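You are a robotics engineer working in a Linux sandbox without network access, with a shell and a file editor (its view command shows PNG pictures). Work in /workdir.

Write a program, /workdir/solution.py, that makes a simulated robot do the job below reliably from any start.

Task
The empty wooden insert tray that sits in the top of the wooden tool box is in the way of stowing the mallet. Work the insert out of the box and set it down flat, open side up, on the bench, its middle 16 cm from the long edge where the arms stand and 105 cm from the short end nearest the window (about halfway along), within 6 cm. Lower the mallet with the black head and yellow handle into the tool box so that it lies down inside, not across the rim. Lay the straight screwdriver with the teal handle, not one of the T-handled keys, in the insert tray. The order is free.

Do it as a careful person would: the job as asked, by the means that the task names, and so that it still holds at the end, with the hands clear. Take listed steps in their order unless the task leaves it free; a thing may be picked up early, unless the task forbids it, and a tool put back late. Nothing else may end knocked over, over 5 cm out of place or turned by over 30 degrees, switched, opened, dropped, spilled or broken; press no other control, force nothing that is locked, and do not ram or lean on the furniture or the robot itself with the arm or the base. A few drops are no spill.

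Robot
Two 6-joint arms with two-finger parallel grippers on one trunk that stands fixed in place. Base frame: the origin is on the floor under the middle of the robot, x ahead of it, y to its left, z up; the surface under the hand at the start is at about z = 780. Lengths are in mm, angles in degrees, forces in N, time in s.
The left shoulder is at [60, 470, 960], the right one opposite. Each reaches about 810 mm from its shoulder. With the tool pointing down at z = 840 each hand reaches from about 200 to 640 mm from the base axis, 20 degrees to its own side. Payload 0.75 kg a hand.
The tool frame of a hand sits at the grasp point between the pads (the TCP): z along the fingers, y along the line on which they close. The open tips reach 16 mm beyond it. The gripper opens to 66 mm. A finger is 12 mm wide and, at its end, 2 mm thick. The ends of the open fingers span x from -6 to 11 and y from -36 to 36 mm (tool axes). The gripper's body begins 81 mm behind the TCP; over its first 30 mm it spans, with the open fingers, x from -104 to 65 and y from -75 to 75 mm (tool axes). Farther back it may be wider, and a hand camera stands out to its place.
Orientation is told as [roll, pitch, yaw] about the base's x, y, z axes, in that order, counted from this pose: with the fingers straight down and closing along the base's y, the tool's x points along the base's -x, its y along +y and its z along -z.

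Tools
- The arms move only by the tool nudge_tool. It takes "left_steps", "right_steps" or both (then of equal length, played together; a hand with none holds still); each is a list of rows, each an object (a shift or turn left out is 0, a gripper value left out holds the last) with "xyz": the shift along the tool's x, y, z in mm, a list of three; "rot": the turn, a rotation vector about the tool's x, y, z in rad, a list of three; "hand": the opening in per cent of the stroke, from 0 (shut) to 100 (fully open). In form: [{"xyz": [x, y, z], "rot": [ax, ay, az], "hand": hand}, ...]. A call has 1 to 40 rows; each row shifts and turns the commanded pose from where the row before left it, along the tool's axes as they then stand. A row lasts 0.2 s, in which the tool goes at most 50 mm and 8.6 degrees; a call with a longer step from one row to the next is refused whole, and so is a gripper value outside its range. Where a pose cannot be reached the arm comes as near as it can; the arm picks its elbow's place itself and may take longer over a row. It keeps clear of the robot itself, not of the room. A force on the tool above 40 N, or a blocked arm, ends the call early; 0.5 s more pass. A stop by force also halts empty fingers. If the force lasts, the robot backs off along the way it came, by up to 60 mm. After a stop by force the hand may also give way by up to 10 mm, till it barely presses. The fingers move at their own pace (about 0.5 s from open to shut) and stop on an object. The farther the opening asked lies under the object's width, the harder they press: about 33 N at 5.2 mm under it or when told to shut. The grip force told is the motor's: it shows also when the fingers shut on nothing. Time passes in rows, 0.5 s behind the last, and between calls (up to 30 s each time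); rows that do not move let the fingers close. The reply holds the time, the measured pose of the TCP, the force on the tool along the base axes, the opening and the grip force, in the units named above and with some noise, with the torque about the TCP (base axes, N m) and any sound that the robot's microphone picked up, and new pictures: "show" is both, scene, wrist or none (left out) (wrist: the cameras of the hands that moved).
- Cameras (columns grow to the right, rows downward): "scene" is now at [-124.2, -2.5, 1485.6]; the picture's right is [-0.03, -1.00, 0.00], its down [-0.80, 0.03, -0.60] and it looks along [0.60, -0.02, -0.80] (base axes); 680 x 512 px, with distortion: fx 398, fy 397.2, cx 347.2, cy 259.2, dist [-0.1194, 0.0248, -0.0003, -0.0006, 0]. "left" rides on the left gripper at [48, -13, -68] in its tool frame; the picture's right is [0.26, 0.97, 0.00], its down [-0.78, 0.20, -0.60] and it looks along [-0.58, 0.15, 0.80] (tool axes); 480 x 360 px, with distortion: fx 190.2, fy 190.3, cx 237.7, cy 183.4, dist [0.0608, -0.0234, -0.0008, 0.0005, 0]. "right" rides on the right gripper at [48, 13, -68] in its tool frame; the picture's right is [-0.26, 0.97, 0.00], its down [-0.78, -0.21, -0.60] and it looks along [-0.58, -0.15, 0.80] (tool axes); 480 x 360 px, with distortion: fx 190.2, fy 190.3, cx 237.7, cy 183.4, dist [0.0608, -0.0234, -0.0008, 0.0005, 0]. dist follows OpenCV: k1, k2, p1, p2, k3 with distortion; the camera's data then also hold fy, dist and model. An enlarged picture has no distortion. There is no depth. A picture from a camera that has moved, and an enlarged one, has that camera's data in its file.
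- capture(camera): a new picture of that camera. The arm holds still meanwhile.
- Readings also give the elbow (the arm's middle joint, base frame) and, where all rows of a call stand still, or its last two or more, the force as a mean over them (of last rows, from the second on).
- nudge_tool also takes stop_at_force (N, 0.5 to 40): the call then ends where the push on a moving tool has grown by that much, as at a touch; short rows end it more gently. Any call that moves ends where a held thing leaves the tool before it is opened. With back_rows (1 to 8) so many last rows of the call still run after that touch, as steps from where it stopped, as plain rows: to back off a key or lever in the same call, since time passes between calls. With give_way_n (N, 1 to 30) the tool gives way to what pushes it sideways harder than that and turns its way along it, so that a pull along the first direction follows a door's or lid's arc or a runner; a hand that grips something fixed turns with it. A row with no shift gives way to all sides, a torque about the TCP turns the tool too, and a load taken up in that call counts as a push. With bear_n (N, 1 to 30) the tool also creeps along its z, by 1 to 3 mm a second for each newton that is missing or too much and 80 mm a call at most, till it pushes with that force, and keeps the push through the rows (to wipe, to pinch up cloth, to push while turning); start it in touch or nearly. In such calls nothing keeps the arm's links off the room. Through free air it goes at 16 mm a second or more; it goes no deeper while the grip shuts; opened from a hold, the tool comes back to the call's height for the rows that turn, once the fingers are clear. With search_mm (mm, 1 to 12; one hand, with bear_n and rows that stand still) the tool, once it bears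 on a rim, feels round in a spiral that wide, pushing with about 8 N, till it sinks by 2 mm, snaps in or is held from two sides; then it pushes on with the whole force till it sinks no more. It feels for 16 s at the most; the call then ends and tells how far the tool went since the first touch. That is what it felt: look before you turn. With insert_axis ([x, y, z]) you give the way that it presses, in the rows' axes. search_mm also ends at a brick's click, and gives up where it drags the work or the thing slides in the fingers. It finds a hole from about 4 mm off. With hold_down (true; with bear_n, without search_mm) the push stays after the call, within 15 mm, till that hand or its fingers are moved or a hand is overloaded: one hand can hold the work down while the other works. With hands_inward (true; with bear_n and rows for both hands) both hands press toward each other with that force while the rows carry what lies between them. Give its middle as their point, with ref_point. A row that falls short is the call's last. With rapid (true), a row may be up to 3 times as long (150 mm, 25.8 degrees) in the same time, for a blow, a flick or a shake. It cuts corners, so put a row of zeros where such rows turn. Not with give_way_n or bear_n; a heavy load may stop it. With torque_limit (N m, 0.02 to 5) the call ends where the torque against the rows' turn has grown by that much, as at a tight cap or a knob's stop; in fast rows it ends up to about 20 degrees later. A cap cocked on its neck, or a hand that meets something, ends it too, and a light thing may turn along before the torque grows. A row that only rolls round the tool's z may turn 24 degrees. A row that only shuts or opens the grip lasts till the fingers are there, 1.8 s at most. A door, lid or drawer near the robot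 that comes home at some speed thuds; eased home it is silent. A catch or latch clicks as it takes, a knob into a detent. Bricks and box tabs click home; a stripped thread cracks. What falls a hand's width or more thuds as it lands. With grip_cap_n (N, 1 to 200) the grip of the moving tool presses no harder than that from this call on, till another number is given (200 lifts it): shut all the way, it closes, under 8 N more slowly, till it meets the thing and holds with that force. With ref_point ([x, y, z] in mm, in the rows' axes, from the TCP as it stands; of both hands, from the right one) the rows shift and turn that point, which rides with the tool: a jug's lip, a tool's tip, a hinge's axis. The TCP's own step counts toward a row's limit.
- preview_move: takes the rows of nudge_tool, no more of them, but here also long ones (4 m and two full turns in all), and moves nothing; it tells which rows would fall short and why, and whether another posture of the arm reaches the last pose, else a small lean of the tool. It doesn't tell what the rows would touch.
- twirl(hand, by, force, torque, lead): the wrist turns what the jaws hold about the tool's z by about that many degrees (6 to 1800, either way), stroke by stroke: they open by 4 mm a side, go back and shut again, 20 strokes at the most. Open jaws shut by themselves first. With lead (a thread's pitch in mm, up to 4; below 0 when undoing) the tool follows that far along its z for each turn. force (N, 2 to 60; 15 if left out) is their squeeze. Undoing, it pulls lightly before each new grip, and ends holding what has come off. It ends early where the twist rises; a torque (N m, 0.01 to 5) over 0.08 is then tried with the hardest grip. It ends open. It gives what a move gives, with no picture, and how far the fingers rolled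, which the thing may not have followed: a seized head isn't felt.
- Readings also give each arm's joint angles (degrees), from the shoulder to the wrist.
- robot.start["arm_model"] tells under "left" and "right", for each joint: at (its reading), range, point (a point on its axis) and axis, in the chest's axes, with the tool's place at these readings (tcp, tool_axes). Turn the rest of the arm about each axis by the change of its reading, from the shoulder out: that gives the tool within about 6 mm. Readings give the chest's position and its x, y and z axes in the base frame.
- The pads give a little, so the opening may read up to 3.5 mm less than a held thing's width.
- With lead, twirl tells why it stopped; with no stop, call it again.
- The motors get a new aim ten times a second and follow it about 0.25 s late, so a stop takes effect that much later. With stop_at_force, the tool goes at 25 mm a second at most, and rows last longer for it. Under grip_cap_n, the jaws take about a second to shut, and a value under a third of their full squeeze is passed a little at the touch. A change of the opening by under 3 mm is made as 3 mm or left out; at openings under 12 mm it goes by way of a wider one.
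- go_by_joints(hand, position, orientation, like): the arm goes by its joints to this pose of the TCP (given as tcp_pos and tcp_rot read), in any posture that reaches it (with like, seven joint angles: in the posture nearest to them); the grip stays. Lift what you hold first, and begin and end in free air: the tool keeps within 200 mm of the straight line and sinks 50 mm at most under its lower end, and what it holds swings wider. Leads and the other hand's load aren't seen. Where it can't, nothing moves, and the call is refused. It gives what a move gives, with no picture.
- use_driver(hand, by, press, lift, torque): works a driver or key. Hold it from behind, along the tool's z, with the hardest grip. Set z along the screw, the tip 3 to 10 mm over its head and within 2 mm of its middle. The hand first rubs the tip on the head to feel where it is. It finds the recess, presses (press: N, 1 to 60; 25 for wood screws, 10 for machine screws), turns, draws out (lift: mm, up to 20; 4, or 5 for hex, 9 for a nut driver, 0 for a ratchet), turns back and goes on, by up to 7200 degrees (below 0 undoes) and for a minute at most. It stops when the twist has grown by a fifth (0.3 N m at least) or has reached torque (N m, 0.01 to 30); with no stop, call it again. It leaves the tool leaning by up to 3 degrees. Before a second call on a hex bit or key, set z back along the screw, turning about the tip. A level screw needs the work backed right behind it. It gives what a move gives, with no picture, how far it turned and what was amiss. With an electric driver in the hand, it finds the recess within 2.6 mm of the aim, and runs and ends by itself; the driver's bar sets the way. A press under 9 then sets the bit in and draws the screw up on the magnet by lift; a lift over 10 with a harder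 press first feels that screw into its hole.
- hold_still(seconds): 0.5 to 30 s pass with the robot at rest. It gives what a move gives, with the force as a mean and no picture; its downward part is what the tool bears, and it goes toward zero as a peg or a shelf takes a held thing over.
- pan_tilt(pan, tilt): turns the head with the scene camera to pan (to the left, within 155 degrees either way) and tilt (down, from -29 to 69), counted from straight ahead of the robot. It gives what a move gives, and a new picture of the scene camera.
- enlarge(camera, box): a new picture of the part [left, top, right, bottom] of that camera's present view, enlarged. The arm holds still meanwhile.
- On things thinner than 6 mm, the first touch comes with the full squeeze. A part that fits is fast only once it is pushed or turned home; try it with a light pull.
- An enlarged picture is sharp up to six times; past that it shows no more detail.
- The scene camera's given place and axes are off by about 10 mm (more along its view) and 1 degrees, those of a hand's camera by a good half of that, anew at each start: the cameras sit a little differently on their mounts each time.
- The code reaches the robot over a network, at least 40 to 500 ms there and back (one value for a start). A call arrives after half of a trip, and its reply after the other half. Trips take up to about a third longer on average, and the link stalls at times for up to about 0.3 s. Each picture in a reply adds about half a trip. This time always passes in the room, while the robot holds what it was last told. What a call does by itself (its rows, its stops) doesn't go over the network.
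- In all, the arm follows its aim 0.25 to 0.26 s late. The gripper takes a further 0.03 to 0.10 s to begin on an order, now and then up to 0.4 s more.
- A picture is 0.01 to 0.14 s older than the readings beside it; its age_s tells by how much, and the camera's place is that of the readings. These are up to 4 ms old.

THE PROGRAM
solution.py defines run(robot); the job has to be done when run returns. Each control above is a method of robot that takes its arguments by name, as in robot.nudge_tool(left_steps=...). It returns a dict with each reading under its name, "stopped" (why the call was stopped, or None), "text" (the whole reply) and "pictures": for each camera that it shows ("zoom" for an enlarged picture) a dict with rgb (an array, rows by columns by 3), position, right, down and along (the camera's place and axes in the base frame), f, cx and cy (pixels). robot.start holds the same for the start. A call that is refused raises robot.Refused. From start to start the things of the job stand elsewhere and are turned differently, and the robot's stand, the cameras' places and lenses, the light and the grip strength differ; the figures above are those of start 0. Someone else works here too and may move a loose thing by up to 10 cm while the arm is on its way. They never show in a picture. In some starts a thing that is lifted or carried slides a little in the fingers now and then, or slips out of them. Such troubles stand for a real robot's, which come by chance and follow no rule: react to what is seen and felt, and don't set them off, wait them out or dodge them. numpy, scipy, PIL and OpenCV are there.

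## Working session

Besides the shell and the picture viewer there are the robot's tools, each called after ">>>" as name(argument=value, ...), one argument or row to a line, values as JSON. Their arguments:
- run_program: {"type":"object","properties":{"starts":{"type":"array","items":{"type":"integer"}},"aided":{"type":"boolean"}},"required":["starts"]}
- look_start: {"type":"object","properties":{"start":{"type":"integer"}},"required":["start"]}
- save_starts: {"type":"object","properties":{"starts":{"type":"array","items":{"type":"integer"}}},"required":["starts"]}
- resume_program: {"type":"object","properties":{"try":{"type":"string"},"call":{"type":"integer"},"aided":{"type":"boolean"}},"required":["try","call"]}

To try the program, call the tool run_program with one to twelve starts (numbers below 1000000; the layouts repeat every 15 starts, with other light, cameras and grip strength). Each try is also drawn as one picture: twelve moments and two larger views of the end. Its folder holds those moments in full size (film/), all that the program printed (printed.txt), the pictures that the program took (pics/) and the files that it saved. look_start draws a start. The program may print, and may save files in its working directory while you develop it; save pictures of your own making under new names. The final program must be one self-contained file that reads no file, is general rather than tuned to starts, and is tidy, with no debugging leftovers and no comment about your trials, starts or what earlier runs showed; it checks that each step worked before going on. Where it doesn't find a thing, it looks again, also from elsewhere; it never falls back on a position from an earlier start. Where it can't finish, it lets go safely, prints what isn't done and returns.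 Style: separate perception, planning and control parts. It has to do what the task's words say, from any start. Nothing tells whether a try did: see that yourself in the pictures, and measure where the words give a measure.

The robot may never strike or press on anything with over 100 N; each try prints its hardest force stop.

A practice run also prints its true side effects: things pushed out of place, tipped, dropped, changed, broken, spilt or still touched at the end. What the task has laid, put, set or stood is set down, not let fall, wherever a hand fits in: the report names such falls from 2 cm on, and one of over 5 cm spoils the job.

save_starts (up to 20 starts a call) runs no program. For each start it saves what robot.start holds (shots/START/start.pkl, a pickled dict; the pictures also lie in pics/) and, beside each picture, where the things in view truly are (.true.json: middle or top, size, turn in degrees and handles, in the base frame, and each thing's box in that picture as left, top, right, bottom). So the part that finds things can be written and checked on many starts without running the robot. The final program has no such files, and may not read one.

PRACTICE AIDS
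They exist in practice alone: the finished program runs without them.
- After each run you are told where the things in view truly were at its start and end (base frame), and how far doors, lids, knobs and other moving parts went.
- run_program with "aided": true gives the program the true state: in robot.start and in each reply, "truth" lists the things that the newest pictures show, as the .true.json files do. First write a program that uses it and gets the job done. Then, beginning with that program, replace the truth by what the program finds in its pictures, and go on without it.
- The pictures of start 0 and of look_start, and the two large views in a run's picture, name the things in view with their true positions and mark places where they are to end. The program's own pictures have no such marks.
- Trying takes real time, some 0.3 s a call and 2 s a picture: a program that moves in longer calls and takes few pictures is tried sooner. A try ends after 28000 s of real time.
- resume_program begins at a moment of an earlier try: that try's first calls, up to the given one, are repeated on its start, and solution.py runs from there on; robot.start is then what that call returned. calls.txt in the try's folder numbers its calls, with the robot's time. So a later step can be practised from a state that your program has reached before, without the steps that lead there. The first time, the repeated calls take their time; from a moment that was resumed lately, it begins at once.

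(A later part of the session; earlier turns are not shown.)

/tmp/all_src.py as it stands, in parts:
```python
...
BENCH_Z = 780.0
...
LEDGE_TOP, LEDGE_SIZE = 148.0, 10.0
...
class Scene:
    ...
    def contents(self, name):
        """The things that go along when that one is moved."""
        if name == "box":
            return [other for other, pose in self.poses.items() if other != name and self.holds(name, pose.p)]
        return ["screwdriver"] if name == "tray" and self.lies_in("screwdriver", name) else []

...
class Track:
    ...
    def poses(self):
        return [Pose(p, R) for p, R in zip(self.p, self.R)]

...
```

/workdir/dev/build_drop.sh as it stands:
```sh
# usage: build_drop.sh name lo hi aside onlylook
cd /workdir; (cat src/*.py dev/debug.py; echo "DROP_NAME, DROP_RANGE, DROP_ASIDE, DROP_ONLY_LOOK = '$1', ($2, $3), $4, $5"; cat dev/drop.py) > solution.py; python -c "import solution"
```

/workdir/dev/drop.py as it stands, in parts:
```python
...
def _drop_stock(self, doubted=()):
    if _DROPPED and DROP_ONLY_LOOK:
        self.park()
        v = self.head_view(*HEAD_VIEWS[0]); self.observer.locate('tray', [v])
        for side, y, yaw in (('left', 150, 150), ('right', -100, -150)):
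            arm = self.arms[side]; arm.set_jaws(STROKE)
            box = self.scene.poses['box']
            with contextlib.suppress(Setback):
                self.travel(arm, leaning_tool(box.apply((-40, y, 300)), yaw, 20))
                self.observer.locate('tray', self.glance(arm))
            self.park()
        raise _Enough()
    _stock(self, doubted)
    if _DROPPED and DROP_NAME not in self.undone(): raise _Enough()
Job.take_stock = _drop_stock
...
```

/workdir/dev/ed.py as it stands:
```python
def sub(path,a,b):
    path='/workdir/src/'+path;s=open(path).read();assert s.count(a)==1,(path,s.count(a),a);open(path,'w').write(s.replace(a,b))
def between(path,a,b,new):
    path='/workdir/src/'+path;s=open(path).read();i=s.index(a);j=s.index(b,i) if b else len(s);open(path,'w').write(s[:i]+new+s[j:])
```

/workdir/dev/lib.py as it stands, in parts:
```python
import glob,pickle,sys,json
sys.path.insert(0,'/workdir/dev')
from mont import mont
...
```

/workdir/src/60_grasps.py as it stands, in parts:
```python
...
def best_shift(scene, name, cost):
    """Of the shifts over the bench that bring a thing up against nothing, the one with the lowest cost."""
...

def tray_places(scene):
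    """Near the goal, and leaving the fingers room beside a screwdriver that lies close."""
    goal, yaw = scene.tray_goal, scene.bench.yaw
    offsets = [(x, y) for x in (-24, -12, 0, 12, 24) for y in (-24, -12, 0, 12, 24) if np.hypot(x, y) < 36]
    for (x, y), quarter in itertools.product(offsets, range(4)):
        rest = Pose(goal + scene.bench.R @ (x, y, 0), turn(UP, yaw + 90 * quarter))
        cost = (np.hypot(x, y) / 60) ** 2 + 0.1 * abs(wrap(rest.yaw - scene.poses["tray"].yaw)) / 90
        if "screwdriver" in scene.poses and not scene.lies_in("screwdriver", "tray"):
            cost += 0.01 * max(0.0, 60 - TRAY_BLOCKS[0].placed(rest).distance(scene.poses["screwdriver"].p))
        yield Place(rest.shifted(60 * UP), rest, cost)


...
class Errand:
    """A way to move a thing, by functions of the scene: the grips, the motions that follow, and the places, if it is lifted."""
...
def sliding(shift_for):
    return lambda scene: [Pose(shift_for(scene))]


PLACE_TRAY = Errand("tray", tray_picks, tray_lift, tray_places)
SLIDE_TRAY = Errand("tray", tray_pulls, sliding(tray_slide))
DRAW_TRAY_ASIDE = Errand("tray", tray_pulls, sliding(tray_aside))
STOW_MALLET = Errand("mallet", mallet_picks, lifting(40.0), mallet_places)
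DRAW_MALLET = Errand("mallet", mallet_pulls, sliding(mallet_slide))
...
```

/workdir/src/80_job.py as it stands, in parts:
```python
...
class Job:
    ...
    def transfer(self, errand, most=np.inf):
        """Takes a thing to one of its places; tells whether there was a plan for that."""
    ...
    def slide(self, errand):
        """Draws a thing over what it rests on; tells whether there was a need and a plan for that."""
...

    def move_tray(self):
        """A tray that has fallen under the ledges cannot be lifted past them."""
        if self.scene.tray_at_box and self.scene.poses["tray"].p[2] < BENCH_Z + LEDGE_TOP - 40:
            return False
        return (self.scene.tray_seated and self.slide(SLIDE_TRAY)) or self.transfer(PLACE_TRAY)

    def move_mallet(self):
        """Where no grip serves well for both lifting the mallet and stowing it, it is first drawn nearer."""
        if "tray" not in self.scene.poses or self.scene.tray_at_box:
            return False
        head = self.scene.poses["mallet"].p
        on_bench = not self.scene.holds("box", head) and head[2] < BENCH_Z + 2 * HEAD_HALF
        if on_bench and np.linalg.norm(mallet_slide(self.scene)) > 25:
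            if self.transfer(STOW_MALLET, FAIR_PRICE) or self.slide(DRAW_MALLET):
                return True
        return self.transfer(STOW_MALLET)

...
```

```bash
cd /workdir && cat > /tmp/e1.py <<'EOF'
import sys; sys.path.insert(0,'/workdir/dev')
from ed import *
sub('60_grasps.py', '''def tray_places(scene):''', '''def tray_back(scene):
    """The shift that brings the tray nearest to its goal."""
    return best_shift(scene, "tray", lambda shift: np.linalg.norm(scene.poses["tray"].p + shift - scene.tray_goal))


def tray_places(scene):''')
sub('60_grasps.py', '''STOW_MALLET = ''', '''DRAW_TRAY_BACK = Errand("tray", tray_pulls, sliding(tray_back))
STOW_MALLET = ''')
between('80_job.py', '    def move_tray(self):', '    def move_mallet', '''    def move_tray(self):
        """A tray that has fallen under the ledges cannot be lifted past them; one with the screwdriver in it is drawn if it can be."""
        scene = self.scene
        if scene.tray_at_box:
            if scene.poses["tray"].p[2] < BENCH_Z + LEDGE_TOP - 40:
                return False
            if scene.tray_seated and self.slide(SLIDE_TRAY):
                return True
        elif scene.contents("tray") and "tray" not in scene.fallen and self.slide(DRAW_TRAY_BACK):
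            return True
        return self.transfer(PLACE_TRAY)

''')
EOF
python /tmp/e1.py
sed -i 's/    if _DROPPED and DROP_NAME not in self.undone(): raise _Enough()/    if _DROPPED and DROP_NAME != "screwdriver" and DROP_NAME not in self.undone(): raise _Enough()/' dev/drop.py
grep -n "_Enough()" dev/drop.py; sh dev/build_drop.sh screwdriver 0.33 0.42 6 False; grep -n "mallet" runs/033_start242/dbg.txt | sed -n 1,60p | cut -c1-220
```

```text
38:        raise _Enough()
40:    if _DROPPED and DROP_NAME != "screwdriver" and DROP_NAME not in self.undone(): raise _Enough()
11:[14] locate mallet True [ 726.8 -307.7 809. ] 177.7 ERRmid [-1.4 -1.5 -0. ] -0.3 truetilt 0
27:[33] locate mallet True [ 725.8 -307.3 809.6] 177.8 ERRmid [-2.4 -1.3 0.6] -0.2 truetilt 0
45:[55] locate mallet True [ 725.8 -307.2 809.6] 177.8 ERRmid [-2.4 -1.1 0.6] -0.2 truetilt 0
71:[81] locate mallet True [ 725. -306.9 810.3] 177.8 ERRmid [-3.2 -0.9 1.2] -0.2 truetilt 0
73:[82] pick r mallet_pick 1.70 [ 671.2 -304.8 798.3] x-2 t20>178 (2s)
74:[82] pick r mallet_pull 0.15 [ 645.5 -303.8 798. ] x-2 t24>178 (3s)
76:[86] byhand mallet True [2.2 1.8 0.4] [-1.4 -1. 0.5] [ 730.4 -308.3 809. ] 177.4 ERRmid [ 2.2 -1.3 -0. ] -0.6 truetilt 0
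85:[101] locate mallet True [ 526.3 -300.9 809.6] 178.0 ERRmid [ 0.1 -3.3 0.6] 1.0 truetilt 0
87:[102] pick r mallet_pick 0.10 [ 468.7 -298.9 798.3] x-2 t5>-2
89:[105] byhand mallet True [2.2 1.8 1. ] [-0.9 -0.4 0.5] [ 526.6 -294.8 809. ] 177.2 ERRmid [ 0.4 4.5 -0. ] 0.2 truetilt 0
95:[114] held mallet [59.1 0.5 -5.5] d [ 0. 0.5 -0.7] hand [-3.4 5.4 -3.8 -0.2 1.4 -1.4] tilt 3.9 ERRmid [-3.4 -3.4 -2.3] 0.9 truetilt 2
96:[114] route mallet [[465, -299, 832], [465, -299, 1037], [428, -172, 1037], [391, -45, 1037], [391, -45, 1027]]
98:[117] held mallet [63.7 -0.1 5.5] d [ 0. -29.3 0.9] hand [-2. 3.5 8.1 -0.2 4.6 -1. ] tilt 43.5 ERRmid [-7. 0.3 7.4] 3.8 truetilt 45
99:[117] route mallet [[389, -45, 1023], [389, -45, 1073], [429, -168, 1073], [469, -292, 1073], [469, -292, 838]]
105:Trying again: the mallet could not be carried to its place in this grip.
108:[131] locate mallet True [ 528.3 -294.2 809.6] 175.2 ERRmid [ 0.4 -3.3 0.6] 0.2 truetilt 0 (7s)
110:[132] pick r mallet_pick 0.09 [ 470.8 -289.4 798.3] x-5 t5>-5 (4s)
112:[135] byhand mallet True [-1.4 4.4 0.2] [-0.4 -0.6 3.1] [ 525. -283.6 809. ] 177.7 ERRmid [-3.2 1.6 -0. ] 2.7 truetilt 0 (7s)
118:[145] held mallet [58.2 0.2 -6.8] d [ 0.7 -0.5 0.1] hand [-1.3 4.9 -4.8 0.4 2.5 2.6] tilt 4.1 ERRmid [-5.7 -2.1 0.9] 0.4 truetilt 1
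119:[145] route mallet [[466, -285, 831], [466, -285, 1036], [429, -166, 1036], [392, -46, 1036], [392, -46, 1026]]
121:[148] held mallet [68.9 -0.2 6.1] d [ -0.1 -20.3 0.8] hand [-2.5 3.2 4.4 0.1 4.3 0.3] tilt 34.9 ERRmid [-7.3 2.2 9.2] 1.4 truetilt 37
122:[148] route mallet [[390, -45, 1025], [390, -45, 1075], [429, -163, 1075], [467, -281, 1075], [467, -281, 838]]
127:Trying again: the mallet could not be carried to its place in this grip.
130:[160] locate mallet True [ 540.2 -285.4 809.6] 179.2 ERRmid [-0.1 -2.4 0.6] 0.2 truetilt 0 (8s)
132:[161] pick r mallet_pick 0.16 [ 482.5 -284.5 798.3] x-1 t5>-1 (5s)
134:[164] byhand mallet True [-3.4 5.5 0.6] [-0.6 -0.3 0.4] [ 534.6 -276.8 809. ] 179.1 ERRmid [-5.7 6.2 -0. ] 0.1 truetilt 0 (7s)
140:[174] held mallet [58.1 0.3 -6.2] d [ 0.9 -0.2 -0.2] hand [ 0. 0. 0. -0. 0. -0.] tilt 2.4 ERRmid [-7.3 2.8 -2.3] 0.1 truetilt 1
141:[174] route mallet [[477, -277, 826], [417, -305, 1006], [385, -55, 1051], [391, -46, 1026]] (4s)
143:[177] held mallet [58.3 -0. -6.8] d [ 0.5 -4.9 0.6] hand [ 1.5 -3.7 -1.9 0.1 1.3 0.8] tilt 22.3 ERRmid [-1. 0.9 3.7] -0.4 truetilt 25
152:[191] byhand mallet True [-0.5 -0.5 -1.5] [-2.2 -0.4 -0.3] [ 399.7 -100.1 824.9] 91.7 ERRmid [0.8 0.4 4.3] 0.7 truetilt 3
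155:[194] locate mallet True [ 393.4 -101.9 825.1] 91.1 ERRmid [-4.1 -1.5 4.4] 0.1 truetilt 3
171:[215] locate mallet True [ 393.3 -101.9 825.1] 91.1 ERRmid [-4.1 -1.4 4.4] 0.1 truetilt 3
191:[238] locate mallet True [ 393.4 -101.9 824.9] 91.0 ERRmid [-4. -1.5 4.3] 0.0 truetilt 3
237:[281] locate mallet True [ 393.3 -101.9 824.9] 91.0 ERRmid [-4. -1.4 4.3] 0.0 truetilt 3
```

>>> run_program(
  starts=[241,244,247],
  aided=true,
)

```text
start 241: the program ran to its end; ended at 480 s after 226 calls; force stops 1, the hardest at 40 N; side effects: none; picture: runs/034_start241/film.png
truly, at the start (base frame, mm): tool tray middle [390.0, 69.0, 942.0], turned -90.0 degrees; stone workbench top [850.0, 340.0, 780.0], turned -90.0 degrees; rubber mallet middle [711.0, -275.0, 809.0], turned -140.0 degrees; wooden tool box middle [397.0, -20.0, 869.0], turned -90.0 degrees; teal screwdriver middle [588.0, 289.0, 789.0], turned 91.0 degrees; tool tray top [390.0, 69.0, 934.0], turned -90.0 degrees; adjustable spanner middle [309.0, -85.0, 798.0], turned -89.0 degrees; long T-handle hex key middle [374.0, 50.0, 795.0], turned -96.0 degrees; 13 mm spanner middle [444.0, 34.0, 794.0], turned -78.0 degrees; long red screwdriver middle [485.0, -78.0, 800.0], turned -91.0 degrees
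truly, at the end (base frame, mm): tool tray middle [395.0, 325.0, 794.0], turned -90.0 degrees; stone workbench top [850.0, 340.0, 780.0], turned -90.0 degrees; rubber mallet middle [392.0, -17.0, 826.0], turned -89.0 degrees; wooden tool box middle [397.0, -20.0, 869.0], turned -90.0 degrees; teal screwdriver middle [398.0, 326.0, 794.0], turned 136.0 degrees; tool tray top [395.0, 325.0, 786.0], turned -90.0 degrees; primer bulb middle [445.0, 787.0, 873.0], slid to -0.0 (shut 0.0, open 6.0); clutch rotor middle [475.0, 725.0, 840.0], turned to -0.0 degrees (shut 0.0, open 360.0); stripped engine middle [501.0, 747.0, 844.0], turned -90.0 degrees; choke lever middle [487.0, 821.0, 893.0], turned to 0.0 degrees (shut 0.0, open 60.0); spark plug middle [558.0, -559.0, 791.0], turned -78.0 degrees
truly, parts that move: primer bulb slides from 0 (shut) to 6 (open) mm: -0 at the start, -0 to -0 on the way, -0 at the end; clutch rotor turns from 0 (shut) to 360 (open) degrees: -0 at the start, -0 to -0 on the way, -0 at the end; choke lever turns from 0 (shut) to 60 (open) degrees: 0 at the start, 0 to 0 on the way, 0 at the end; clutch drum turns from 0 (shut) to 360 (open) degrees: 0 at the start, 0 to 0 on the way, 0 at the end; clutch rotor turns from 0 (shut) to 360 (open) degrees: -0 at the start, -0 to -0 on the way, -0 at the end; clutch rotor turns from 0 (shut) to 360 (open) degrees: 0 at the start, 0 to 0 on the way, 0 at the end
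Trying again: the tray has slipped out.
DROP at share 0.34 aside -5.6: [139.3, 281.3, 53.8] [-0.0, -2.0, 104.4]
Trying again: the screwdriver has slipped out.
Done.

start 244: the program ran to its end; ended at 313 s after 176 calls; force stops 0; side effects: none; picture: runs/034_start244/film.png
truly, at the start (base frame, mm): tool tray middle [440.0, 119.0, 942.0], turned -90.0 degrees; stone workbench top [900.0, 390.0, 780.0], turned -90.0 degrees; rubber mallet middle [675.0, -311.0, 809.0], turned 168.0 degrees; wooden tool box middle [447.0, 30.0, 869.0], turned -90.0 degrees; teal screwdriver middle [652.0, 361.0, 789.0], turned 90.0 degrees; tool tray top [440.0, 119.0, 934.0], turned -90.0 degrees; 13 mm spanner middle [494.0, 84.0, 794.0], turned -78.0 degrees; adjustable spanner middle [359.0, -35.0, 798.0], turned -89.0 degrees
truly, at the end (base frame, mm): tool tray middle [438.0, 382.0, 794.0], turned -89.0 degrees; stone workbench top [900.0, 390.0, 780.0], turned -90.0 degrees; rubber mallet middle [443.0, 30.0, 826.0], turned -88.0 degrees; wooden tool box middle [447.0, 30.0, 869.0], turned -90.0 degrees; teal screwdriver middle [439.0, 378.0, 794.0], turned 136.0 degrees; tool tray top [438.0, 382.0, 786.0], turned -89.0 degrees
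truly, parts that move: clutch drum turns from 0 (shut) to 360 (open) degrees: 0 at the start, 0 to 0 on the way, 0 at the end; clutch rotor turns from 0 (shut) to 360 (open) degrees: 0 at the start, 0 to 0 on the way, -0 at the end; clutch rotor turns from 0 (shut) to 360 (open) degrees: -0 at the start, -0 to -0 on the way, -0 at the end; primer bulb slides from 0 (shut) to 6 (open) mm: -0 at the start, -0 to -0 on the way, -0 at the end; choke lever turns from 0 (shut) to 60 (open) degrees: 0 at the start, 0 to 0 on the way, 0 at the end; clutch rotor turns from 0 (shut) to 360 (open) degrees: 0 at the start, 0 to 0 on the way, 0 at the end
DROP at share 0.39 aside -11.0: [114.9, 296.1, 56.0] [1.5, -0.5, 83.2]
Trying again: the screwdriver has slipped out.
Done.

start 247: the program ran to its end; ended at 316 s after 166 calls; force stops 0; side effects: none; picture: runs/034_start247/film.png
truly, at the start (base frame, mm): tool tray middle [440.0, 69.0, 942.0], turned -90.0 degrees; stone workbench top [900.0, 340.0, 780.0], turned -90.0 degrees; rubber mallet middle [570.0, -310.0, 809.0], turned -177.0 degrees; wooden tool box middle [447.0, -20.0, 869.0], turned -90.0 degrees; teal screwdriver middle [636.0, 349.0, 789.0], turned 68.0 degrees; tool tray top [440.0, 69.0, 934.0], turned -90.0 degrees; adjustable spanner middle [359.0, -85.0, 798.0], turned -89.0 degrees; 13 mm spanner middle [494.0, 34.0, 794.0], turned -78.0 degrees; long red screwdriver middle [535.0, -78.0, 800.0], turned -91.0 degrees
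truly, at the end (base frame, mm): tool tray middle [411.0, 346.0, 794.0], turned -2.0 degrees; stone workbench top [900.0, 340.0, 780.0], turned -90.0 degrees; rubber mallet middle [443.0, -21.0, 826.0], turned -87.0 degrees; wooden tool box middle [447.0, -20.0, 869.0], turned -90.0 degrees; teal screwdriver middle [418.0, 341.0, 794.0], turned 133.0 degrees; tool tray top [411.0, 346.0, 786.0], turned -2.0 degrees; primer bulb middle [495.0, 788.0, 873.0], slid to -0.0 (shut 0.0, open 6.0); clutch rotor middle [525.0, 725.0, 840.0], turned to -0.0 degrees (shut 0.0, open 360.0)
truly, parts that move: primer bulb slides from 0 (shut) to 6 (open) mm: -0 at the start, -0 to -0 on the way, -0 at the end; clutch rotor turns from 0 (shut) to 360 (open) degrees: -0 at the start, -0 to -0 on the way, -0 at the end; clutch drum turns from 0 (shut) to 360 (open) degrees: 0 at the start, 0 to 0 on the way, 0 at the end
DROP at share 0.37 aside 2.1: [118.4, 329.2, 55.3] [0.5, -0.2, 64.7]
Trying again: the screwdriver has slipped out.
Done.
```

```bash
cd /workdir && python dev/brief.py 034; grep -n "STOP" runs/034_start241/dbg.txt | head; sed -n 14,50p runs/034_start241/dbg.txt | cut -c1-200
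```

```text
034_start241 
  15 r tray_pull 0.12 t30 f2 w5.8 f2 
  35 l tray_pick 0.25 t10 f3 w5.8 h(2,1°) !left 
   !! Trying again: the tray has slipped out. 
  54 l tray_pick 0.00 t0 f0 w5.8 h(5,1°) s f3 
  78 r mallet_pick 0.89 t10 
  78 r mallet_pull 0.22 t24 f0 w19.2 f-4 
  98 r mallet_pick 0.04 t0 s f2 w18.9 h(55 0 -6;3°) h(55 0 -6;1°) s f0 s f3 
  133 l screwdriver_pick 0.15 t20 s s f6 !40N w16.0 h(15 0 10;0°) 
   !! DROP at share 0.34 aside -5.6: [139.3, 281.3, 53.8] [-0.0, -2.0, 104.4] w0.0 
   !! Trying again: the screwdriver has slipped out. 
  162 l tray_pull 0.00 t0 f1 w5.8 f-2 
  179 l screwdriver_pick 0.00 t0 f3 w15.7 h(9 -0 7;0°) h(9 -0 5;0°) s f6 
  209 l tray_pull 0.00 t0 f2 w5.8 f-1
034_start244 
  15 l tray_pull 0.90 t35 
  15 r tray_pull 0.71 t35 s s f1 w5.5 f-0 
  36 l tray_pick 0.34 t10 f1 w5.5 h(3,1°) h(7,1°) f-3 
  61 r mallet_pick 0.76 t15 
  61 r mallet_pull 0.03 t11 
  65 r mallet_pull 0.18 t0 f2 w18.7 f-0 
  83 r mallet_pick 0.44 t5 f2 w19.1 h(57 0 -6;1°) h(57 -0 -5;1°) s f1 s f4 no-mal no-mal 
  121 l screwdriver_pick 0.32 t22 s f9 w15.8 h(15 2 13;1°) 
   !! DROP at share 0.39 aside -11.0: [114.9, 296.1, 56.0] [1.5, -0.5, 83.2] w0.0 
   !! Trying again: the screwdriver has slipped out. no-mal no-mal 
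  149 l screwdriver_pick 0.56 t22 f3 w16.3 h(14 -2 12;2°) h(15 -2 10;1°) s f1 no-mal no-mal
034_start247 
  15 r tray_pull 0.25 t35 f1 w5.7 f1 
  32 l tray_pick 0.43 t20 f2 w5.7 h(1,1°) h(2,2°) s f-0 
  57 r mallet_pick 0.34 t5 
  60 r mallet_pick 0.22 t5 f1 w19.0 h(59 -0 -8;1°) h(60 -0 -9;1°) s f0 s f5 no-mal 
  93 l screwdriver_pick 0.22 t10 f4 w16.1 h(18 2 11;0°) 
   !! DROP at share 0.37 aside 2.1: [118.4, 329.2, 55.3] [0.5, -0.2, 64.7] w0.0 
   !! Trying again: the screwdriver has slipped out. no-mal 
  118 l tray_pull 0.00 t0 f0 w5.7 f-1 no-mal 
  135 l screwdriver_pick 0.25 t10 s f3 w16.1 h(26 -0 7;1°) h(26 -0 7;0°) s f5 no-mal no-mal
38:[48] STOP row 29 (left hand): the held thing left the tool; the commanded pose is now the measured one
56:[68] STOP row 13 (left hand): changed l
83:[105] STOP row 7 (right hand): changed l
93:[118] STOP row 28 (right hand): changed
96:[123] STOP row 9 (right hand): changed l
110:[142] STOP row 6 (left hand): changed li
111:[144] STOP row 2 (left hand): changed li
114:[149] STOP row 1 (left hand): passed its limit at 40 N (the readings are from after the
162:[199] STOP row 9 (left hand): changed li
[17] move1 r [ 354.5 -28.3 1000.9] x179 t30>179 off [ 0.2 1.3 -3.5] 1.4 lead [ 1.6 2.6 -2.6] F [ -7. -18. -4.] w 65.9
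[18] hand r [-7.2 -1.8 4.1] [-1.2 0.5 -0.8]
[18] locate tray True [384.9 66.6 928. ] -0.4 ERR [-5.1 -2.4 0. ] -0.4 truetilt 0
[20] move1 r [365. -28.3 984.4] x180 t30>180 off [-2.5 -0.3 1.1] 0.5 lead [ 3.5 1. -4.1] F [ -9. -17. -3.] w 40.0
[25] feel 1.6 r [383. -28.4 953.2] x180 t30>180 off [1.6 1.8 2.6] 0.9 lead [ -0.3 -3.7 -11.8] F [ 6. 14. 14.] w 39.7
[26] touch [384.6 -26.6 956. ] F [ 5. 14. 14.]
[27] jaws 0 -> 5.8 F [ 2. 8. 13.] grip 32.9 dz 1.3
[29] feel 1.5 r [385.3 -87.4 955.9] x180 t31>-179 off [-2.3 1.4 -1.8] 0.4 lead [ 2.6 -6. 1.6] F [ 7. 18. 6.] w 5.8
[31] move1 r [ 355.3 -86.2 1001.7] x-180 t30>-179 off [ 6.3 -4.2 -10. ] 1.2 lead [-2.3 1.9 17.5] F [ 1. 0. -9.] w 26.6
[32] move2 r [ 300. -519.9 1149.9] x180 t0>-180 off [-2. -0.7 4.1] 1.3 lead [1.4 0.8 3.4] F [ -9. 3. -11.] w 26.6
[33] locate tray True [384.7 9.5 928. ] -0.6 ERR [-5.3 -1.5 0. ] -0.6 truetilt 0
[34] locate mallet True [ 597.4 -364.2 809. ] 39.9 ERRmid [-13.6 -5.6 -0. ] -0.1 truetilt 0
[35] locate screwdriver True [580.4 237.8 789. ] 90.7 ERR [-8.3 -8.7 0. ] -0.3 truetilt 0
[35] pick l tray_pick 0.25 [387.5 104.5 952.3] x179 t10>179
[37] move1 l [ 377.9 104.6 1006.5] x179 t10>179 off [-1.7 -0.5 -1.5] 1.6 lead [ 0.7 -6.7 -3.1] F [-12. 16. -6.] w 65.9
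[38] hand l [-1.3 1.5 -0.7] [ 3.3 2.6 -1.4]
[38] locate tray True [384.9 9.6 928. ] -0.4 ERR [-5.1 -1.4 0. ] -0.4 truetilt 0
[41] move1 l [381.1 104.7 987.8] x180 t10>180 off [ 1.1 -1. -0.6] 0.3 lead [ 0.4 -1.9 17. ] F [-2. -0. -9.] w 40.0
[43] feel 2.9 l [387.4 104.6 952.3] x180 t10>180 off [-1.5 -0.4 2.7] 0.3 lead [ 0.6 0. -9.3] F [ 2. -4. 8.] w 40.0
[44] touch [387.2 103.3 953.5] F [-1. 0. 7.]
[45] jaws 0 -> 5.8 F [-1. -0. 5.] grip 33.2 dz -1.9
[46] move1 l [ 387.6 104.6 1010.3] x179 t10>179 off [ 1.4 -1.9 -10.2] 0.9 lead [ 1.4 -1.7 22.1] F [ -2. 0. -13.] w 5.8
[47] held tray [ 0.3 -0.3 -1.8 0.4 0.7 0.3] tilt 1.6 ERR [-5.4 -1.2 0.3] -0.3 truetilt 2
[47] route tray [[389, 103, 1001], [389, 103, 1011], [391, 263, 1011], [393, 424, 1011], [393, 424, 1001], [393, 424, 1001], [395, 424, 1001], [396, 424, 1001], [396, 424, 865]]
[48] STOP row 29 (left hand): the held thing left the tool; the commanded pose is now the measured one
[50] move1 l [393.3 424.5 974.5] x180 t11>168 off [-0.3 -0.9 -4. ] 0.4 lead [ 2.8 0.4 10.8] F [ 0. 0. -11.] w 26.9
Trying again: the tray has slipped out.
[51] move1 l [ 300. 520.1 1149.9] x180 t0>-180 off [ 3.1 -1.3 0.6] 0.4 lead [-1.6 2.3 5.8] F [ -2. -1. -10.] w 26.9
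[52] locate tray True [386.8 323.2 780. ] -1.7 ERR [-3.2 -2.8 0. ] -0.7 truetilt 0 (5s)
[53] locate mallet True [ 597.4 -364.3 809. ] 39.9 ERRmid [-13.6 -5.8 -0. ] -0.1 truetilt 0
[54] locate screwdriver True [580.2 235.9 789. ] 90.3 ERR [ -8.5 -10.6 0. ] -0.7 truetilt 0
[54] pick l tray_pick 0.00 [392.6 418.1 803. ] x178 t0>-180
[56] move1 l [392.6 418.1 858. ] x178 t0>-180 off [-3.3 3.2 1.6] 1.0 lead [-2.4 -2.4 -7.7] F [2. 2. 7.] w 65.9
[57] hand l [-0.3 -1.3 0.7] [ 2.3 1.9 -3.9]
[57] locate tray True [386.9 323.3 780. ] -1.6 ERR [-3.1 -2.7 0. ] -0.6 truetilt 0 (5s)
[59] move1 l [392.6 418.1 839. ] x178 t0>-180 off [ 0.1 -0.2 1.4] 0.3 lead [-3.3 -1.2 -7. ] F [4. 1. 8.] w 40.0
[61] feel 0.3 l [392.6 418.1 803. ] x178 t0>-180 off [ 0.3 -1.1 0.3] 0.2 lead [-5. 0.9 -6.2] F [ 4. -0. 10.] w 40.0
```

```bash
cd /workdir && sed -n 103,122p runs/034_start241/dbg.txt | cut -c1-220; grep -l "passed its limit" runs/0[23]*/dbg.txt | wc -l;  ls -d runs/0[23]* | wc -l; grep -h -B3 "passed its limit" runs/03*/dbg.txt | cut -c1-170
```

```text
[132] locate mallet True [ 378.5 -148.4 827.7] 90.1 ERRmid [-13.6 -1. 6.5] -0.9 truetilt 3
[133] locate screwdriver True [580.4 235.9 789. ] 90.4 ERR [ -8.4 -10.6 0. ] -0.6 truetilt 0
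[133] pick l screwdriver_pick 0.15 [580.3 248.1 797. ] x-90 t20>90
[136] move2 l [580.1 268.6 853.4] x-90 t20>90 off [-2.3 -0.7 -5.6] 0.7 lead [ 3.1 0.4 21.9] F [27. -7. -3.] w 65.6
[137] hand l [-4. -3.7 1.5] [ 1.6 1.1 -2.8]
[137] locate screwdriver True [586.7 241.9 789. ] 90.8 ERR [-2. -4.6 0. ] -0.2 truetilt 0
[140] move1 l [586.4 266.3 830.8] x-89 t20>91 off [ 0.8 -0. 0.7] 0.3 lead [3.5 2.2 2.9] F [-26. 5. 0.] w 45.4
[142] STOP row 6 (left hand): changed li
[144] STOP row 2 (left hand): changed li
[147] feel 6.5 l [586.6 254. 797. ] x-89 t20>91 off [1.5 5.3 5.5] 0.3 lead [0.4 0.2 0. ] F [-6. 0. -0.] w 45.8
[148] touch [590.1 259. 802.3] F [-2. 2. 12.]
[149] STOP row 1 (left hand): passed its limit at 40 N (the readings are from after the
[149] jaws 0 -> 16.0 F [1. 1. 2.] grip 32.7 dz -3.8
[150] move1 l [586.6 254. 843. ] x-89 t20>91 off [-0.5 1.8 -0.3] 0.4 lead [ 6.1 -2.9 21.2] F [-3. 2. -9.] w 16.0
[151] hand l [-7.2 -5.1 -2.8] [ 3.7 1.2 -2.4]
[151] locate tray True [392.6 326.8 780. ] -0.1 ERR [-3.4 -3.2 0. ] -1.1 truetilt 0
[152] held screwdriver [14.7 0.3 10.1] d [ 0.1 -0.4 -0.3] hand [ 3.9 -1. 3.1 0.1 1.2 -0.2] tilt 1.2 ERR [-5. -6.6 -3.5] -0.5 truetilt 0
[152] route screwdriver [[582, 255, 845], [582, 255, 845], [497, 281, 845], [412, 307, 845], [412, 307, 845]]
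DROP at share 0.34 aside -5.6: [139.3, 281.3, 53.8] [-0.0, -2.0, 104.4]
[155] move1 l [522.1 271.4 870.7] x-76 t19>105 off [ 3.4 -0.7 1.8] 0.7 lead [ 5.3 -3.1 15.9] F [-3. 1. -9.] w 25.0
9
95
[106] STOP row 7 (left hand): changed li
[109] feel 6.1 l [544.7 340.2 797. ] x-115 t0>-180 off [-0.6 0.1 6.4] 0.4 lead [-2.4 0.3 -0.2] F [15. -4. 1.] w 45.1
[110] touch [544.8 339.8 803.4] F [ 5. -1. 13.]
[111] STOP row 1 (left hand): passed its limit at 40 N (the readings are from after the
--
[46] held tray [-5.4 0.7 -2.9 3.9 -0.2 1.1] tilt 2.6 ERR [-5.7 -0.2 0.3] 2.3 truetilt 1
[47] move1 l [350. 377.2 859.1] x180 t7>135 off [ 1.5 -1.6 1. ] 0.2 lead [4.4 0.3 0.1] F [-11. 1. -0.] w 5.6
[49] STOP row 12 (left hand): changed l
[51] STOP row 2 (left hand): passed its limit at 41 N (the readings are from after the
--
[144] STOP row 2 (left hand): changed li
[147] feel 6.5 l [586.6 254. 797. ] x-89 t20>91 off [1.5 5.3 5.5] 0.3 lead [0.4 0.2 0. ] F [-6. 0. -0.] w 45.8
[148] touch [590.1 259. 802.3] F [-2. 2. 12.]
[149] STOP row 1 (left hand): passed its limit at 40 N (the readings are from after the
```

```bash
cd /workdir && cp -r src backup/src_034 && cat src/00_head.py src/10_geometry.py src/25_robot_shape.py src/50_kinematics.py
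```

```text
"""Clears the insert tray out of the tool box, stows the mallet in the box and lays the screwdriver in the tray.

The file goes from models of the things and the robot over perception, planning and control to the job itself.
Lengths are in mm and angles in degrees; poses are in the base frame unless told otherwise.
"""

import contextlib
import copy
import itertools
from collections.abc import Callable
from dataclasses import dataclass, replace
from functools import cached_property

import cv2
import numpy as np
from scipy.sparse.csgraph import dijkstra
from scipy.spatial.transform import Rotation


# ----------------------------------------------------------------------------
# Geometry
# ----------------------------------------------------------------------------

UP = np.array([0.0, 0.0, 1.0])
TOOL_DOWN = np.diag([-1.0, 1.0, -1.0])


def unit(v):
    v = np.asarray(v, float)
    return v / np.linalg.norm(v, axis=-1, keepdims=True)


def turn(axis, degrees):
    """Rotation matrix about an axis."""
    return Rotation.from_rotvec(unit(axis) * np.radians(degrees)).as_matrix()


def heading(v):
    """Direction of a vector seen from above, in degrees."""
    return float(np.degrees(np.arctan2(v[1], v[0])))


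def direction(degrees):
    return np.array([np.cos(np.radians(degrees)), np.sin(np.radians(degrees)), 0.0])


def wrap(degrees, period=360.0):
    return (degrees + period / 2) % period - period / 2


class Pose:
    """A rigid placement: position p and rotation matrix R."""

    def __init__(self, p=(0, 0, 0), R=None):
        self.p = np.array(p, float)
        self.R = np.eye(3) if R is None else np.array(R, float)

    @staticmethod
    def flat(x, y, z, yaw):
        return Pose((x, y, z), turn(UP, yaw))

    @staticmethod
    def small(six):
        """From a shift in mm and a rotation vector in degrees."""
        return Pose(six[:3], Rotation.from_rotvec(np.radians(six[3:6])).as_matrix())

    def __matmul__(self, other):
        R = self.R @ other.R
        return Pose(self.R @ other.p + self.p, 1.5 * R - 0.5 * R @ R.T @ R)  # keeps rounding errors from growing

    def __repr__(self):
        rpy = Rotation.from_matrix(self.R).as_euler("xyz", degrees=True)
        return f"{np.round(self.p, 1).tolist()} {np.round(rpy, 1).tolist()}"

    def six(self):
        return np.r_[self.p, Rotation.from_matrix(self.R).as_rotvec(degrees=True)]

    def inverse(self):
        return Pose(-self.R.T @ self.p, self.R.T)

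    def apply(self, points):
        return np.asarray(points, float) @ self.R.T + self.p

    def local(self, points):
        return (np.asarray(points, float) - self.p) @ self.R

    def shifted(self, shift):
        return Pose(self.p + shift, self.R)

    def led(self, step):
        """Shifted and turned about its own origin, along the outer axes."""
        return Pose(self.p + step.p, step.R @ self.R)

    def toward(self, other, share):
        spin = Rotation.from_matrix(self.R.T @ other.R).as_rotvec()
        return Pose(self.p + share * (other.p - self.p), self.R @ Rotation.from_rotvec(share * spin).as_matrix())

    def gap(self, other):
        """Distance in mm and angle in degrees to another pose."""
        cosine = np.clip((np.trace(self.R.T @ other.R) - 1) / 2, -1, 1)
        return float(np.linalg.norm(other.p - self.p)), float(np.degrees(np.arccos(cosine)))

    @property
    def yaw(self):
        return heading(self.R[:, 0])

    @property
    def tilt(self):
        return float(np.degrees(np.arccos(np.clip(self.R[2, 2], -1, 1))))


class Block:
    """A cuboid between two corners given in a frame."""

    def __init__(self, low, high, frame=None):
        self.low, self.high = np.minimum(low, high).astype(float), np.maximum(low, high).astype(float)
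        self.frame = frame or Pose()

    def placed(self, pose):
        return Block(self.low, self.high, pose @ self.frame)

    def grown(self, margin):
        return Block(self.low - margin, self.high + margin, self.frame)

    def distance(self, points):
        """Signed distance of points from the surface."""
        q = self.frame.local(points)
        d = np.maximum(self.low - q, q - self.high)
        return np.linalg.norm(np.maximum(d, 0), axis=-1) + np.minimum(d.max(axis=-1), 0)

    def entry(self, eye, rays):
        """How many times its length each ray from the eye goes before it meets the block."""
        origin, rays = self.frame.local(eye), rays @ self.frame.R
        rays = np.where(np.abs(rays) < 1e-9, 1e-9, rays)
        a, b = (self.low - origin) / rays, (self.high - origin) / rays
        near, far = np.minimum(a, b), np.maximum(a, b)
        enter = np.maximum(np.maximum(near[..., 0], near[..., 1]), near[..., 2])
        leave = np.minimum(np.minimum(far[..., 0], far[..., 1]), far[..., 2])
        return np.where((enter < leave) & (leave > 0), enter, np.inf)

    def skin(self, step):
        """Points spread over the surface."""
        axes = [np.linspace(a, b, int(np.ceil((b - a) / step)) + 1) for a, b in zip(self.low, self.high)]
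        grid = np.stack(np.meshgrid(*axes, indexing="ij"), -1).reshape(-1, 3)
        outer = (np.isclose(grid, self.low) | np.isclose(grid, self.high)).any(axis=1)
        return self.frame.apply(grid[outer])


class Turned:
    """A convex turned part: (station, radius) pairs along the x axis of a frame, flattened in z by oval."""

    def __init__(self, profile, frame=None, oval=1.0):
        self.frame, self.oval = frame or Pose(), oval
        self.stations, self.radii = np.array(profile, float).T
        x = np.union1d(self.stations, np.arange(self.stations[0], self.stations[-1], 12.0))[:, None, None]
        angles = np.linspace(0, 2 * np.pi, 48, endpoint=False)
        circle = np.c_[0 * angles, np.cos(angles), oval * np.sin(angles)]
        self.mesh = self.frame.apply(np.interp(x, self.stations, self.radii) * circle + x * (1, 0, 0)).reshape(-1, 3)

    def hides(self, eye, points):
        q = self.frame.local(points - np.arange(1.5, 130, 4.0)[:, None, None] * unit(points - eye))
        radii = np.interp(q[..., 0], self.stations, self.radii, 0, 0)
        return (np.hypot(q[..., 1], q[..., 2] / self.oval) < radii - 0.8).any(axis=0)


def bar(a, b, radius):
    """A block of square section from point a to point b."""
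    along = unit(b - a)
    side = unit(np.cross(UP if abs(along[2]) < 0.99 else [1.0, 0, 0], along))
    frame = Pose(a, np.column_stack([along, side, np.cross(along, side)]))
    return Block((0, -radius, -radius), (np.linalg.norm(b - a), radius, radius), frame)


def placed(blocks, pose):
    return [block.placed(pose) for block in blocks]


def first_entry(blocks, eye, rays):
    out = np.full(rays.shape[:-1], np.inf)
    for block in blocks:
        out = np.minimum(out, block.entry(eye, rays))
    return out


def outline(half_x, half_y, z):
    """The four sides of a level rectangle, as pairs of points."""
    c = [(half_x, half_y, z), (-half_x, half_y, z), (-half_x, -half_y, z), (half_x, -half_y, z)]
    return [(c[i], c[(i + 1) % 4]) for i in range(4)]


def uprights(half_x, half_y, low, high):
    return [((sx * half_x, sy * half_y, low), (sx * half_x, sy * half_y, high)) for sx in (-1, 1) for sy in (-1, 1)]


def open_case(half_x, half_y, height, wall, floor):
    """Floor and four walls of an open case that stands on its frame's origin."""
    blocks = [Block((-half_x, -half_y, 0), (half_x, half_y, floor))]
    for s in (-1, 1):
        blocks.append(Block((s * half_x, -half_y, 0), (s * (half_x - wall), half_y, height)))
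        blocks.append(Block((-half_x, s * half_y, 0), (half_x, s * (half_y - wall), height)))
    return blocks


def skin(blocks, step):
    return np.concatenate([block.skin(step) for block in blocks])


# ----------------------------------------------------------------------------
# What the robot looks like (its hand in the tool frame, its stand in the base frame)
# ----------------------------------------------------------------------------

SIDES = ("left", "right")
TIP, STROKE, PAD_MIDDLE = 17.0, 66.0, 3.0
PALM_BLOCKS = [Block((-28, -75, -116), (26, 75, -81)), Block((-104, -26, -140), (-28, 26, -84)),
               Block((42, -24, -88), (65, 24, -67)), Block((-36, -36, -215), (36, 36, -116))]
STAND_FRONT = 182.0
STAND_BLOCKS = [Block((-200, -640, 700), (STAND_FRONT, 640, 838))] + [
    Block((-30, s * 385, 838), (145, s * 555, 985)) for s in (-1, 1)]


def finger_blocks(opening):
    steps = ((TIP, 2, -4, 10, 7), (2, -14, -8, 15, 14), (-14, -30, -11, 18, 23), (-30, -44, -13, 23, 31), (-44, -81, -18, 30, 42))
    return [Block((x0, s * opening / 2, z0), (x1, s * (opening / 2 + thick), z1))
            for s in (-1, 1) for z0, z1, x0, x1, thick in steps]


def fingertips(opening):
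    return np.array([(x, s * (opening / 2 + 1), TIP) for x in (-3, 9) for s in (-1, 1)])


def finger_edges(side, opening):
    """The fingers' outline as the camera on that hand sees it."""
    near, y, end = (-1 if side == "left" else 1), opening / 2 + 1.2, 20.7
    edges = [((8.2, near * (y - 2.5), end), (13.2, near * (y + 8.7), -5)), ((8.2, -near * y, end), (14, -near * y, -5))]
    for s in (-1, 1):
        edges += [((8.2, s * y, end), (-2.8, s * y, end)), ((-2.8, s * y, end), (-10, s * y, -20))]
    return edges


def read_pose(reply, side):
    angles = Rotation.from_euler("xyz", reply[side + "_tcp_rot"], degrees=True)
    return Pose(reply[side + "_tcp_pos"], angles.as_matrix() @ TOOL_DOWN)


class ArmModel:
    """One arm's links, and how far its hand and its camera lie from where the readings put them."""

    SAG = 10.0

    def __init__(self, start, side):
        self.side = side
        model = start["arm_model"][side]
        points = np.array(model["point"]) + start["chest position"]
        self.shoulder, elbow, wrist = points[1], points[3], points[5]
        self.upper, self.fore = np.linalg.norm(elbow - self.shoulder), np.linalg.norm(wrist - elbow)
        self.hand = np.linalg.norm(np.array(model["tcp"]) + start["chest position"] - wrist)
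        self.sense = np.sign(model["axis"][0][2])
        self.limits = np.array(model["range"])[[0, 1, 3, 4, 5, 6]]
        self.crook = np.radians(model["at"][3]) - np.arccos(unit(elbow - self.shoulder) @ unit(wrist - elbow))
        self.offset, self.twist = np.zeros(3), np.eye(3)
        self.camera = read_pose(start, side).inverse() @ told_pose(start["pictures"][side])

    def facing(self, points, turns):
        """For tool poses, the turn about the vertical that takes the base's x into the plane of the arm."""
        x, y, _ = (points - self.hand * turns[..., 2] - self.shoulder).T
        return Rotation.from_rotvec(np.multiply.outer(np.arctan2(y, x), UP)).as_matrix()

    def tool(self, reply):
        read = read_pose(reply, self.side)
        facing = self.facing(read.p, read.R)
        return Pose(read.p + facing @ self.offset, facing @ self.twist @ facing.T @ read.R)

    def opening(self, reply):
        return reply[self.side + "_gripper_width"]

    def as_read(self, points, turns):
        facing = self.facing(points, turns)
        return points - facing @ self.offset, facing @ self.twist.T @ facing.swapaxes(-1, -2) @ turns

    def correct(self, reply, tool):
        """Takes note that the tool truly had this pose at those readings. Such errors turn with the arm's plane."""
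        read = read_pose(reply, self.side)
        facing = self.facing(read.p, read.R)
        self.offset, self.twist = (tool.p - read.p) @ facing, facing.T @ tool.R @ read.R.T @ facing

    def fingers(self, reply):
        return placed(finger_blocks(self.opening(reply)), self.tool(reply))

    def links(self, reply):
        tool, elbow = self.tool(reply), np.array(reply[self.side + "_elbow"])
        wrist = tool.apply((0, 0, -self.hand))
        return placed(PALM_BLOCKS, tool) + [bar(self.shoulder, elbow, 60), Block(elbow - 75, elbow + 75),
                                            bar(elbow, wrist, 28), bar(wrist + 0.4 * (elbow - wrist), wrist, 42)]

    def joints(self, points, turns):
        """Joint angles and elbows for read tool poses, with the elbow up, and how much reach is to spare."""
        d = points - self.hand * turns[:, :, 2] - self.shoulder
        span = np.linalg.norm(d, axis=1)
        longest = self.upper + self.fore
        s = np.clip(span, 100, longest - 0.01)
        way = np.arctan2(d[:, 1], d[:, 0])
        lean = np.arccos(d[:, 2] / span) - np.arccos((self.upper ** 2 + s ** 2 - self.fore ** 2) / (2 * self.upper * s))
        bend = np.arccos((s ** 2 - self.upper ** 2 - self.fore ** 2) / (2 * self.upper * self.fore))
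        elbows = self.shoulder + self.upper * np.c_[np.sin(lean) * np.cos(way), np.sin(lean) * np.sin(way), np.cos(lean)]
        M = Rotation.from_euler("ZY", np.c_[way, lean + bend]).as_matrix().transpose(0, 2, 1) @ turns
        angles = np.degrees(np.c_[self.sense * way, lean - self.crook, bend + self.crook,
                                  self.sense * np.unwrap(np.arctan2(M[:, 1, 2], M[:, 0, 2])),
                                  np.arccos(np.clip(M[:, 2, 2], -1, 1)),
                                  self.sense * np.unwrap(np.arctan2(M[:, 2, 1], -M[:, 2, 0]))])
        return angles, elbows, np.minimum(longest - span, np.hypot(d[:, 0], d[:, 1]) - 100)

    def posture(self, track):
        """Elbows, wrists, spare reach (mm) and spare joint travel (degrees) along a track."""
        angles, elbows, spare = self.joints(*self.as_read(track.p + self.SAG * UP, track.R))
        travel = np.minimum(angles - self.limits[:, 0], self.limits[:, 1] - angles).min(axis=1)
        return elbows, track.p - self.hand * track.R[:, :, 2], spare, np.minimum(travel, angles[:, 4] - 12)

    def swung(self, pose, shoulder, elbow):
        """A read tool pose with the shoulder leant and the elbow bent further by those angles."""
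        axis = np.cross(UP, pose.apply((0, 0, -self.hand)) - self.shoulder)
        for pivot, angle in ((self.joints(pose.p[None], pose.R[None])[1][0], elbow), (self.shoulder, shoulder)):
            pose = Pose(pivot, turn(axis, angle)) @ pose.shifted(-pivot)
        return pose


# ----------------------------------------------------------------------------
# Planning: reach, clearance and routes
# ----------------------------------------------------------------------------

AMPLE_REACH, LIFTING_REACH = 75.0, 125.0  # reach to spare, in general and for lifting the mallet


class Track:
    """Tool poses at short steps along straight legs through the given poses."""

    def __init__(self, poses, mm=20.0, degrees=8.0):
        points, turns = [poses[0].p[None]], [poses[0].R[None]]
        for a, b in zip(poses, poses[1:]):
            spin = Rotation.from_matrix(a.R.T @ b.R).as_rotvec()
            count = int(np.ceil(max(np.linalg.norm(b.p - a.p) / mm, np.degrees(np.linalg.norm(spin)) / degrees, 1e-6)))
            shares = np.arange(1, count + 1)[:, None] / count
            points.append(a.p + shares * (b.p - a.p))
            turns.append(a.R @ Rotation.from_rotvec(shares * spin).as_matrix())
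        self.p, self.R = np.concatenate(points), np.concatenate(turns)

    def poses(self):
        return [Pose(p, R) for p, R in zip(self.p, self.R)]

    def carry(self, points):
        return points @ self.R.transpose(0, 2, 1) + self.p[:, None]


class Room:
    """Tells how much room an arm has along a track: 1 is ample, 0 is touching or out of reach.

    Walls are kept clear of by everything. Fingers and load may touch the close blocks, and the rest
    of the arm may come nearer to these than to walls.
    """

    AMPLE_GAP, AMPLE_TRAVEL = 25.0, 10.0
    PALM = skin(PALM_BLOCKS, 22)
    FOREARM_SHARES = np.linspace(0, 1, 11)[:, None]
    FOREARM_RADII = np.array([40, 40, 40, 40, 38, 26, 26, 26, 50, 55, 55])

    def __init__(self, model, walls, close=(), opening=STROKE, load=None, ample_reach=AMPLE_REACH):
        self.model, self.walls, self.close, self.ample_reach = model, list(walls), list(close), ample_reach
        self.soft = skin(finger_blocks(opening), 25)
        if load is not None:
            self.soft = np.concatenate([self.soft, load])

    def reach(self, track):
        _, _, spare, travel = self.model.posture(track)
        return np.minimum(spare / self.ample_reach, travel / self.AMPLE_TRAVEL)

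    def gap(self, track):
        elbows, wrists, _, _ = self.model.posture(track)
        forearm = wrists[:, None] + self.FOREARM_SHARES * (elbows - wrists)[:, None]
        palm = track.carry(self.PALM)
        hand = np.concatenate([palm, track.carry(self.soft)], axis=1)
        return np.min([self.nearest(self.walls, hand), 2 * self.nearest(self.close, palm),
                       self.nearest(self.walls + self.close, forearm, self.FOREARM_RADII)], axis=0)

    @staticmethod
    def nearest(blocks, points, radii=0.0):
        gap = np.full(len(points), 100.0)
        middle = points.mean(axis=1)
        extent = np.linalg.norm(points - middle[:, None], axis=2).max(axis=1) + np.max(radii)
        for block in blocks:
            near = block.distance(middle) - extent < np.minimum(gap, 50)
            if near.any():
                gap[near] = np.minimum(gap[near], (block.distance(points[near]) - radii).min(axis=1))
        return gap

    def ease(self, poses, wanted=-np.inf):
        """The least room on the way through the poses; an upper bound of it once it falls below wanted."""
        track = Track(poses)
        reach = min(1.0, self.reach(track).min())
        return reach if reach <= max(wanted, 0) else reach * min(1.0, self.gap(track).min() / self.AMPLE_GAP)


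def leaning_tool(position, yaw, pitch=0.0, roll=0.0):
    """A tool pose with its x toward yaw; pitch leans the wrist that way, roll leans it sideways."""
    return Pose(position, turn(UP, yaw + 180) @ turn([1, 0, 0], roll) @ turn([0, 1, 0], -pitch) @ TOOL_DOWN)


def backed(tool, distance):
    return tool.shifted(-distance * tool.R[:, 2])


class Router:
    """Finds poses from start to goal between which an arm keeps a clearance, or near either end what it has there."""

    MOST_TURN = 160.0  # on one leg, so that the sense of the turn is beyond doubt

    def __init__(self, room, start, goal, clearance):
        self.room, self.start, self.goal, self.clearance = room, start, goal, clearance
        self.ends = Track([start, goal], 1e4, 360.0)
        self.end_gaps, self.least_reach = room.gap(self.ends) - 3, min(0.4, room.reach(self.ends).min() - 0.05)

    @staticmethod
    def length(a, b):
        distance, angle = a.gap(b)
        return np.hypot(distance, 1.5 * angle) + 15

    def cost(self, a, b):
        """The length of a straight leg, weighted by its lack of room and height; infinite if it is barred."""
        track = Track([a, b], 30.0, 12.0)
        reach = self.room.reach(track)
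        if reach.min() < self.least_reach or a.gap(b)[1] > self.MOST_TURN:
            return np.inf
        gap = self.room.gap(track)
        least_gap = (self.end_gaps + 0.2 * np.linalg.norm(track.p[:, None] - self.ends.p, axis=2)).min(axis=1)
        if (gap < np.minimum(least_gap, self.clearance)).any():
            return np.inf
        unease = (np.maximum(0, 1 - gap / 45) ** 2 * 12 + np.maximum(0, 1 - reach) ** 2 * 4
                  + np.clip((BENCH_Z + 200 - track.p[:, 2]) / 200, 0, 1) * 3)
        return self.length(a, b) * (1 + unease.mean())

    def lowest(self):
        """The lowest way that goes straight up, across and straight down; None if all such are barred."""
        start, goal = self.start, self.goal
        middle = Pose((start.p + goal.p) / 2, start.toward(goal, 0.5).R)
        for top in max(start.p[2], goal.p[2]) + np.array([0, 5, 10, 20, 35, 50]):
            for half_turn in (middle.R, turn(UP, 180) @ middle.R):
                way = [start, *(Pose((*pose.p[:2], top), pose.R) for pose in (start, Pose(middle.p, half_turn), goal)), goal]
                if self.room.reach(Track(way)).min() > self.least_reach and all(
                        np.isfinite(self.cost(a, b)) for a, b in zip(way, way[1:])):
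                    return way
        return None

    def stations(self, count):
        """Start, goal and roomy poses around them, turned about the vertical."""
        rng, start, goal = np.random.default_rng(1), self.start, self.goal
        nodes = [start, goal]
        for _ in range(count * 12):
            base = nodes[rng.integers(2)]
            inward = (self.room.model.shoulder - base.p) * [1, 1, 0]
            if rng.random() < 0.4:
                position, spin = base.p + inward * rng.uniform(0, 0.3) + UP * rng.uniform(10, 200), rng.normal(0, 10)
            else:
                position = start.p + rng.random() * (goal.p - start.p) + inward * rng.uniform(0, 0.35) + rng.normal(0, 50, 3)
                position[2], spin = rng.uniform(BENCH_Z + 100, BENCH_Z + 340), rng.uniform(-180, 180)
            node = Pose(position, turn(UP, spin) @ base.R)
            if self.room.ease([node], 0.45) > 0.45:
                nodes.append(node)
                if len(nodes) == count:
                    break
        return nodes

    def roomiest(self, count):
        """The cheapest way over so many stations; None if there is none."""
        start, goal = self.start, self.goal
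        if self.cost(start, goal) < (8.0 if start.gap(goal)[0] < 160 else 1.15) * self.length(start, goal):
            return [start, goal]
        nodes = self.stations(count)
        costs = np.array([[self.length(a, b) for b in nodes] for a in nodes])
        known = np.zeros(costs.shape, bool)
        for _ in range(1500):
            total, before = dijkstra(costs, indices=0, return_predecessors=True)
            if not np.isfinite(total[1]):
                return None
            path = [1]
            while path[0] != 0:
                path.insert(0, before[path[0]])
            unknown = [(i, j) for i, j in zip(path, path[1:]) if not known[i, j]]
            if not unknown:
                return [nodes[i] for i in path]
            for i, j in unknown:
                costs[i, j] = costs[j, i] = self.cost(nodes[i], nodes[j])
                known[i, j] = known[j, i] = True
        return None
```

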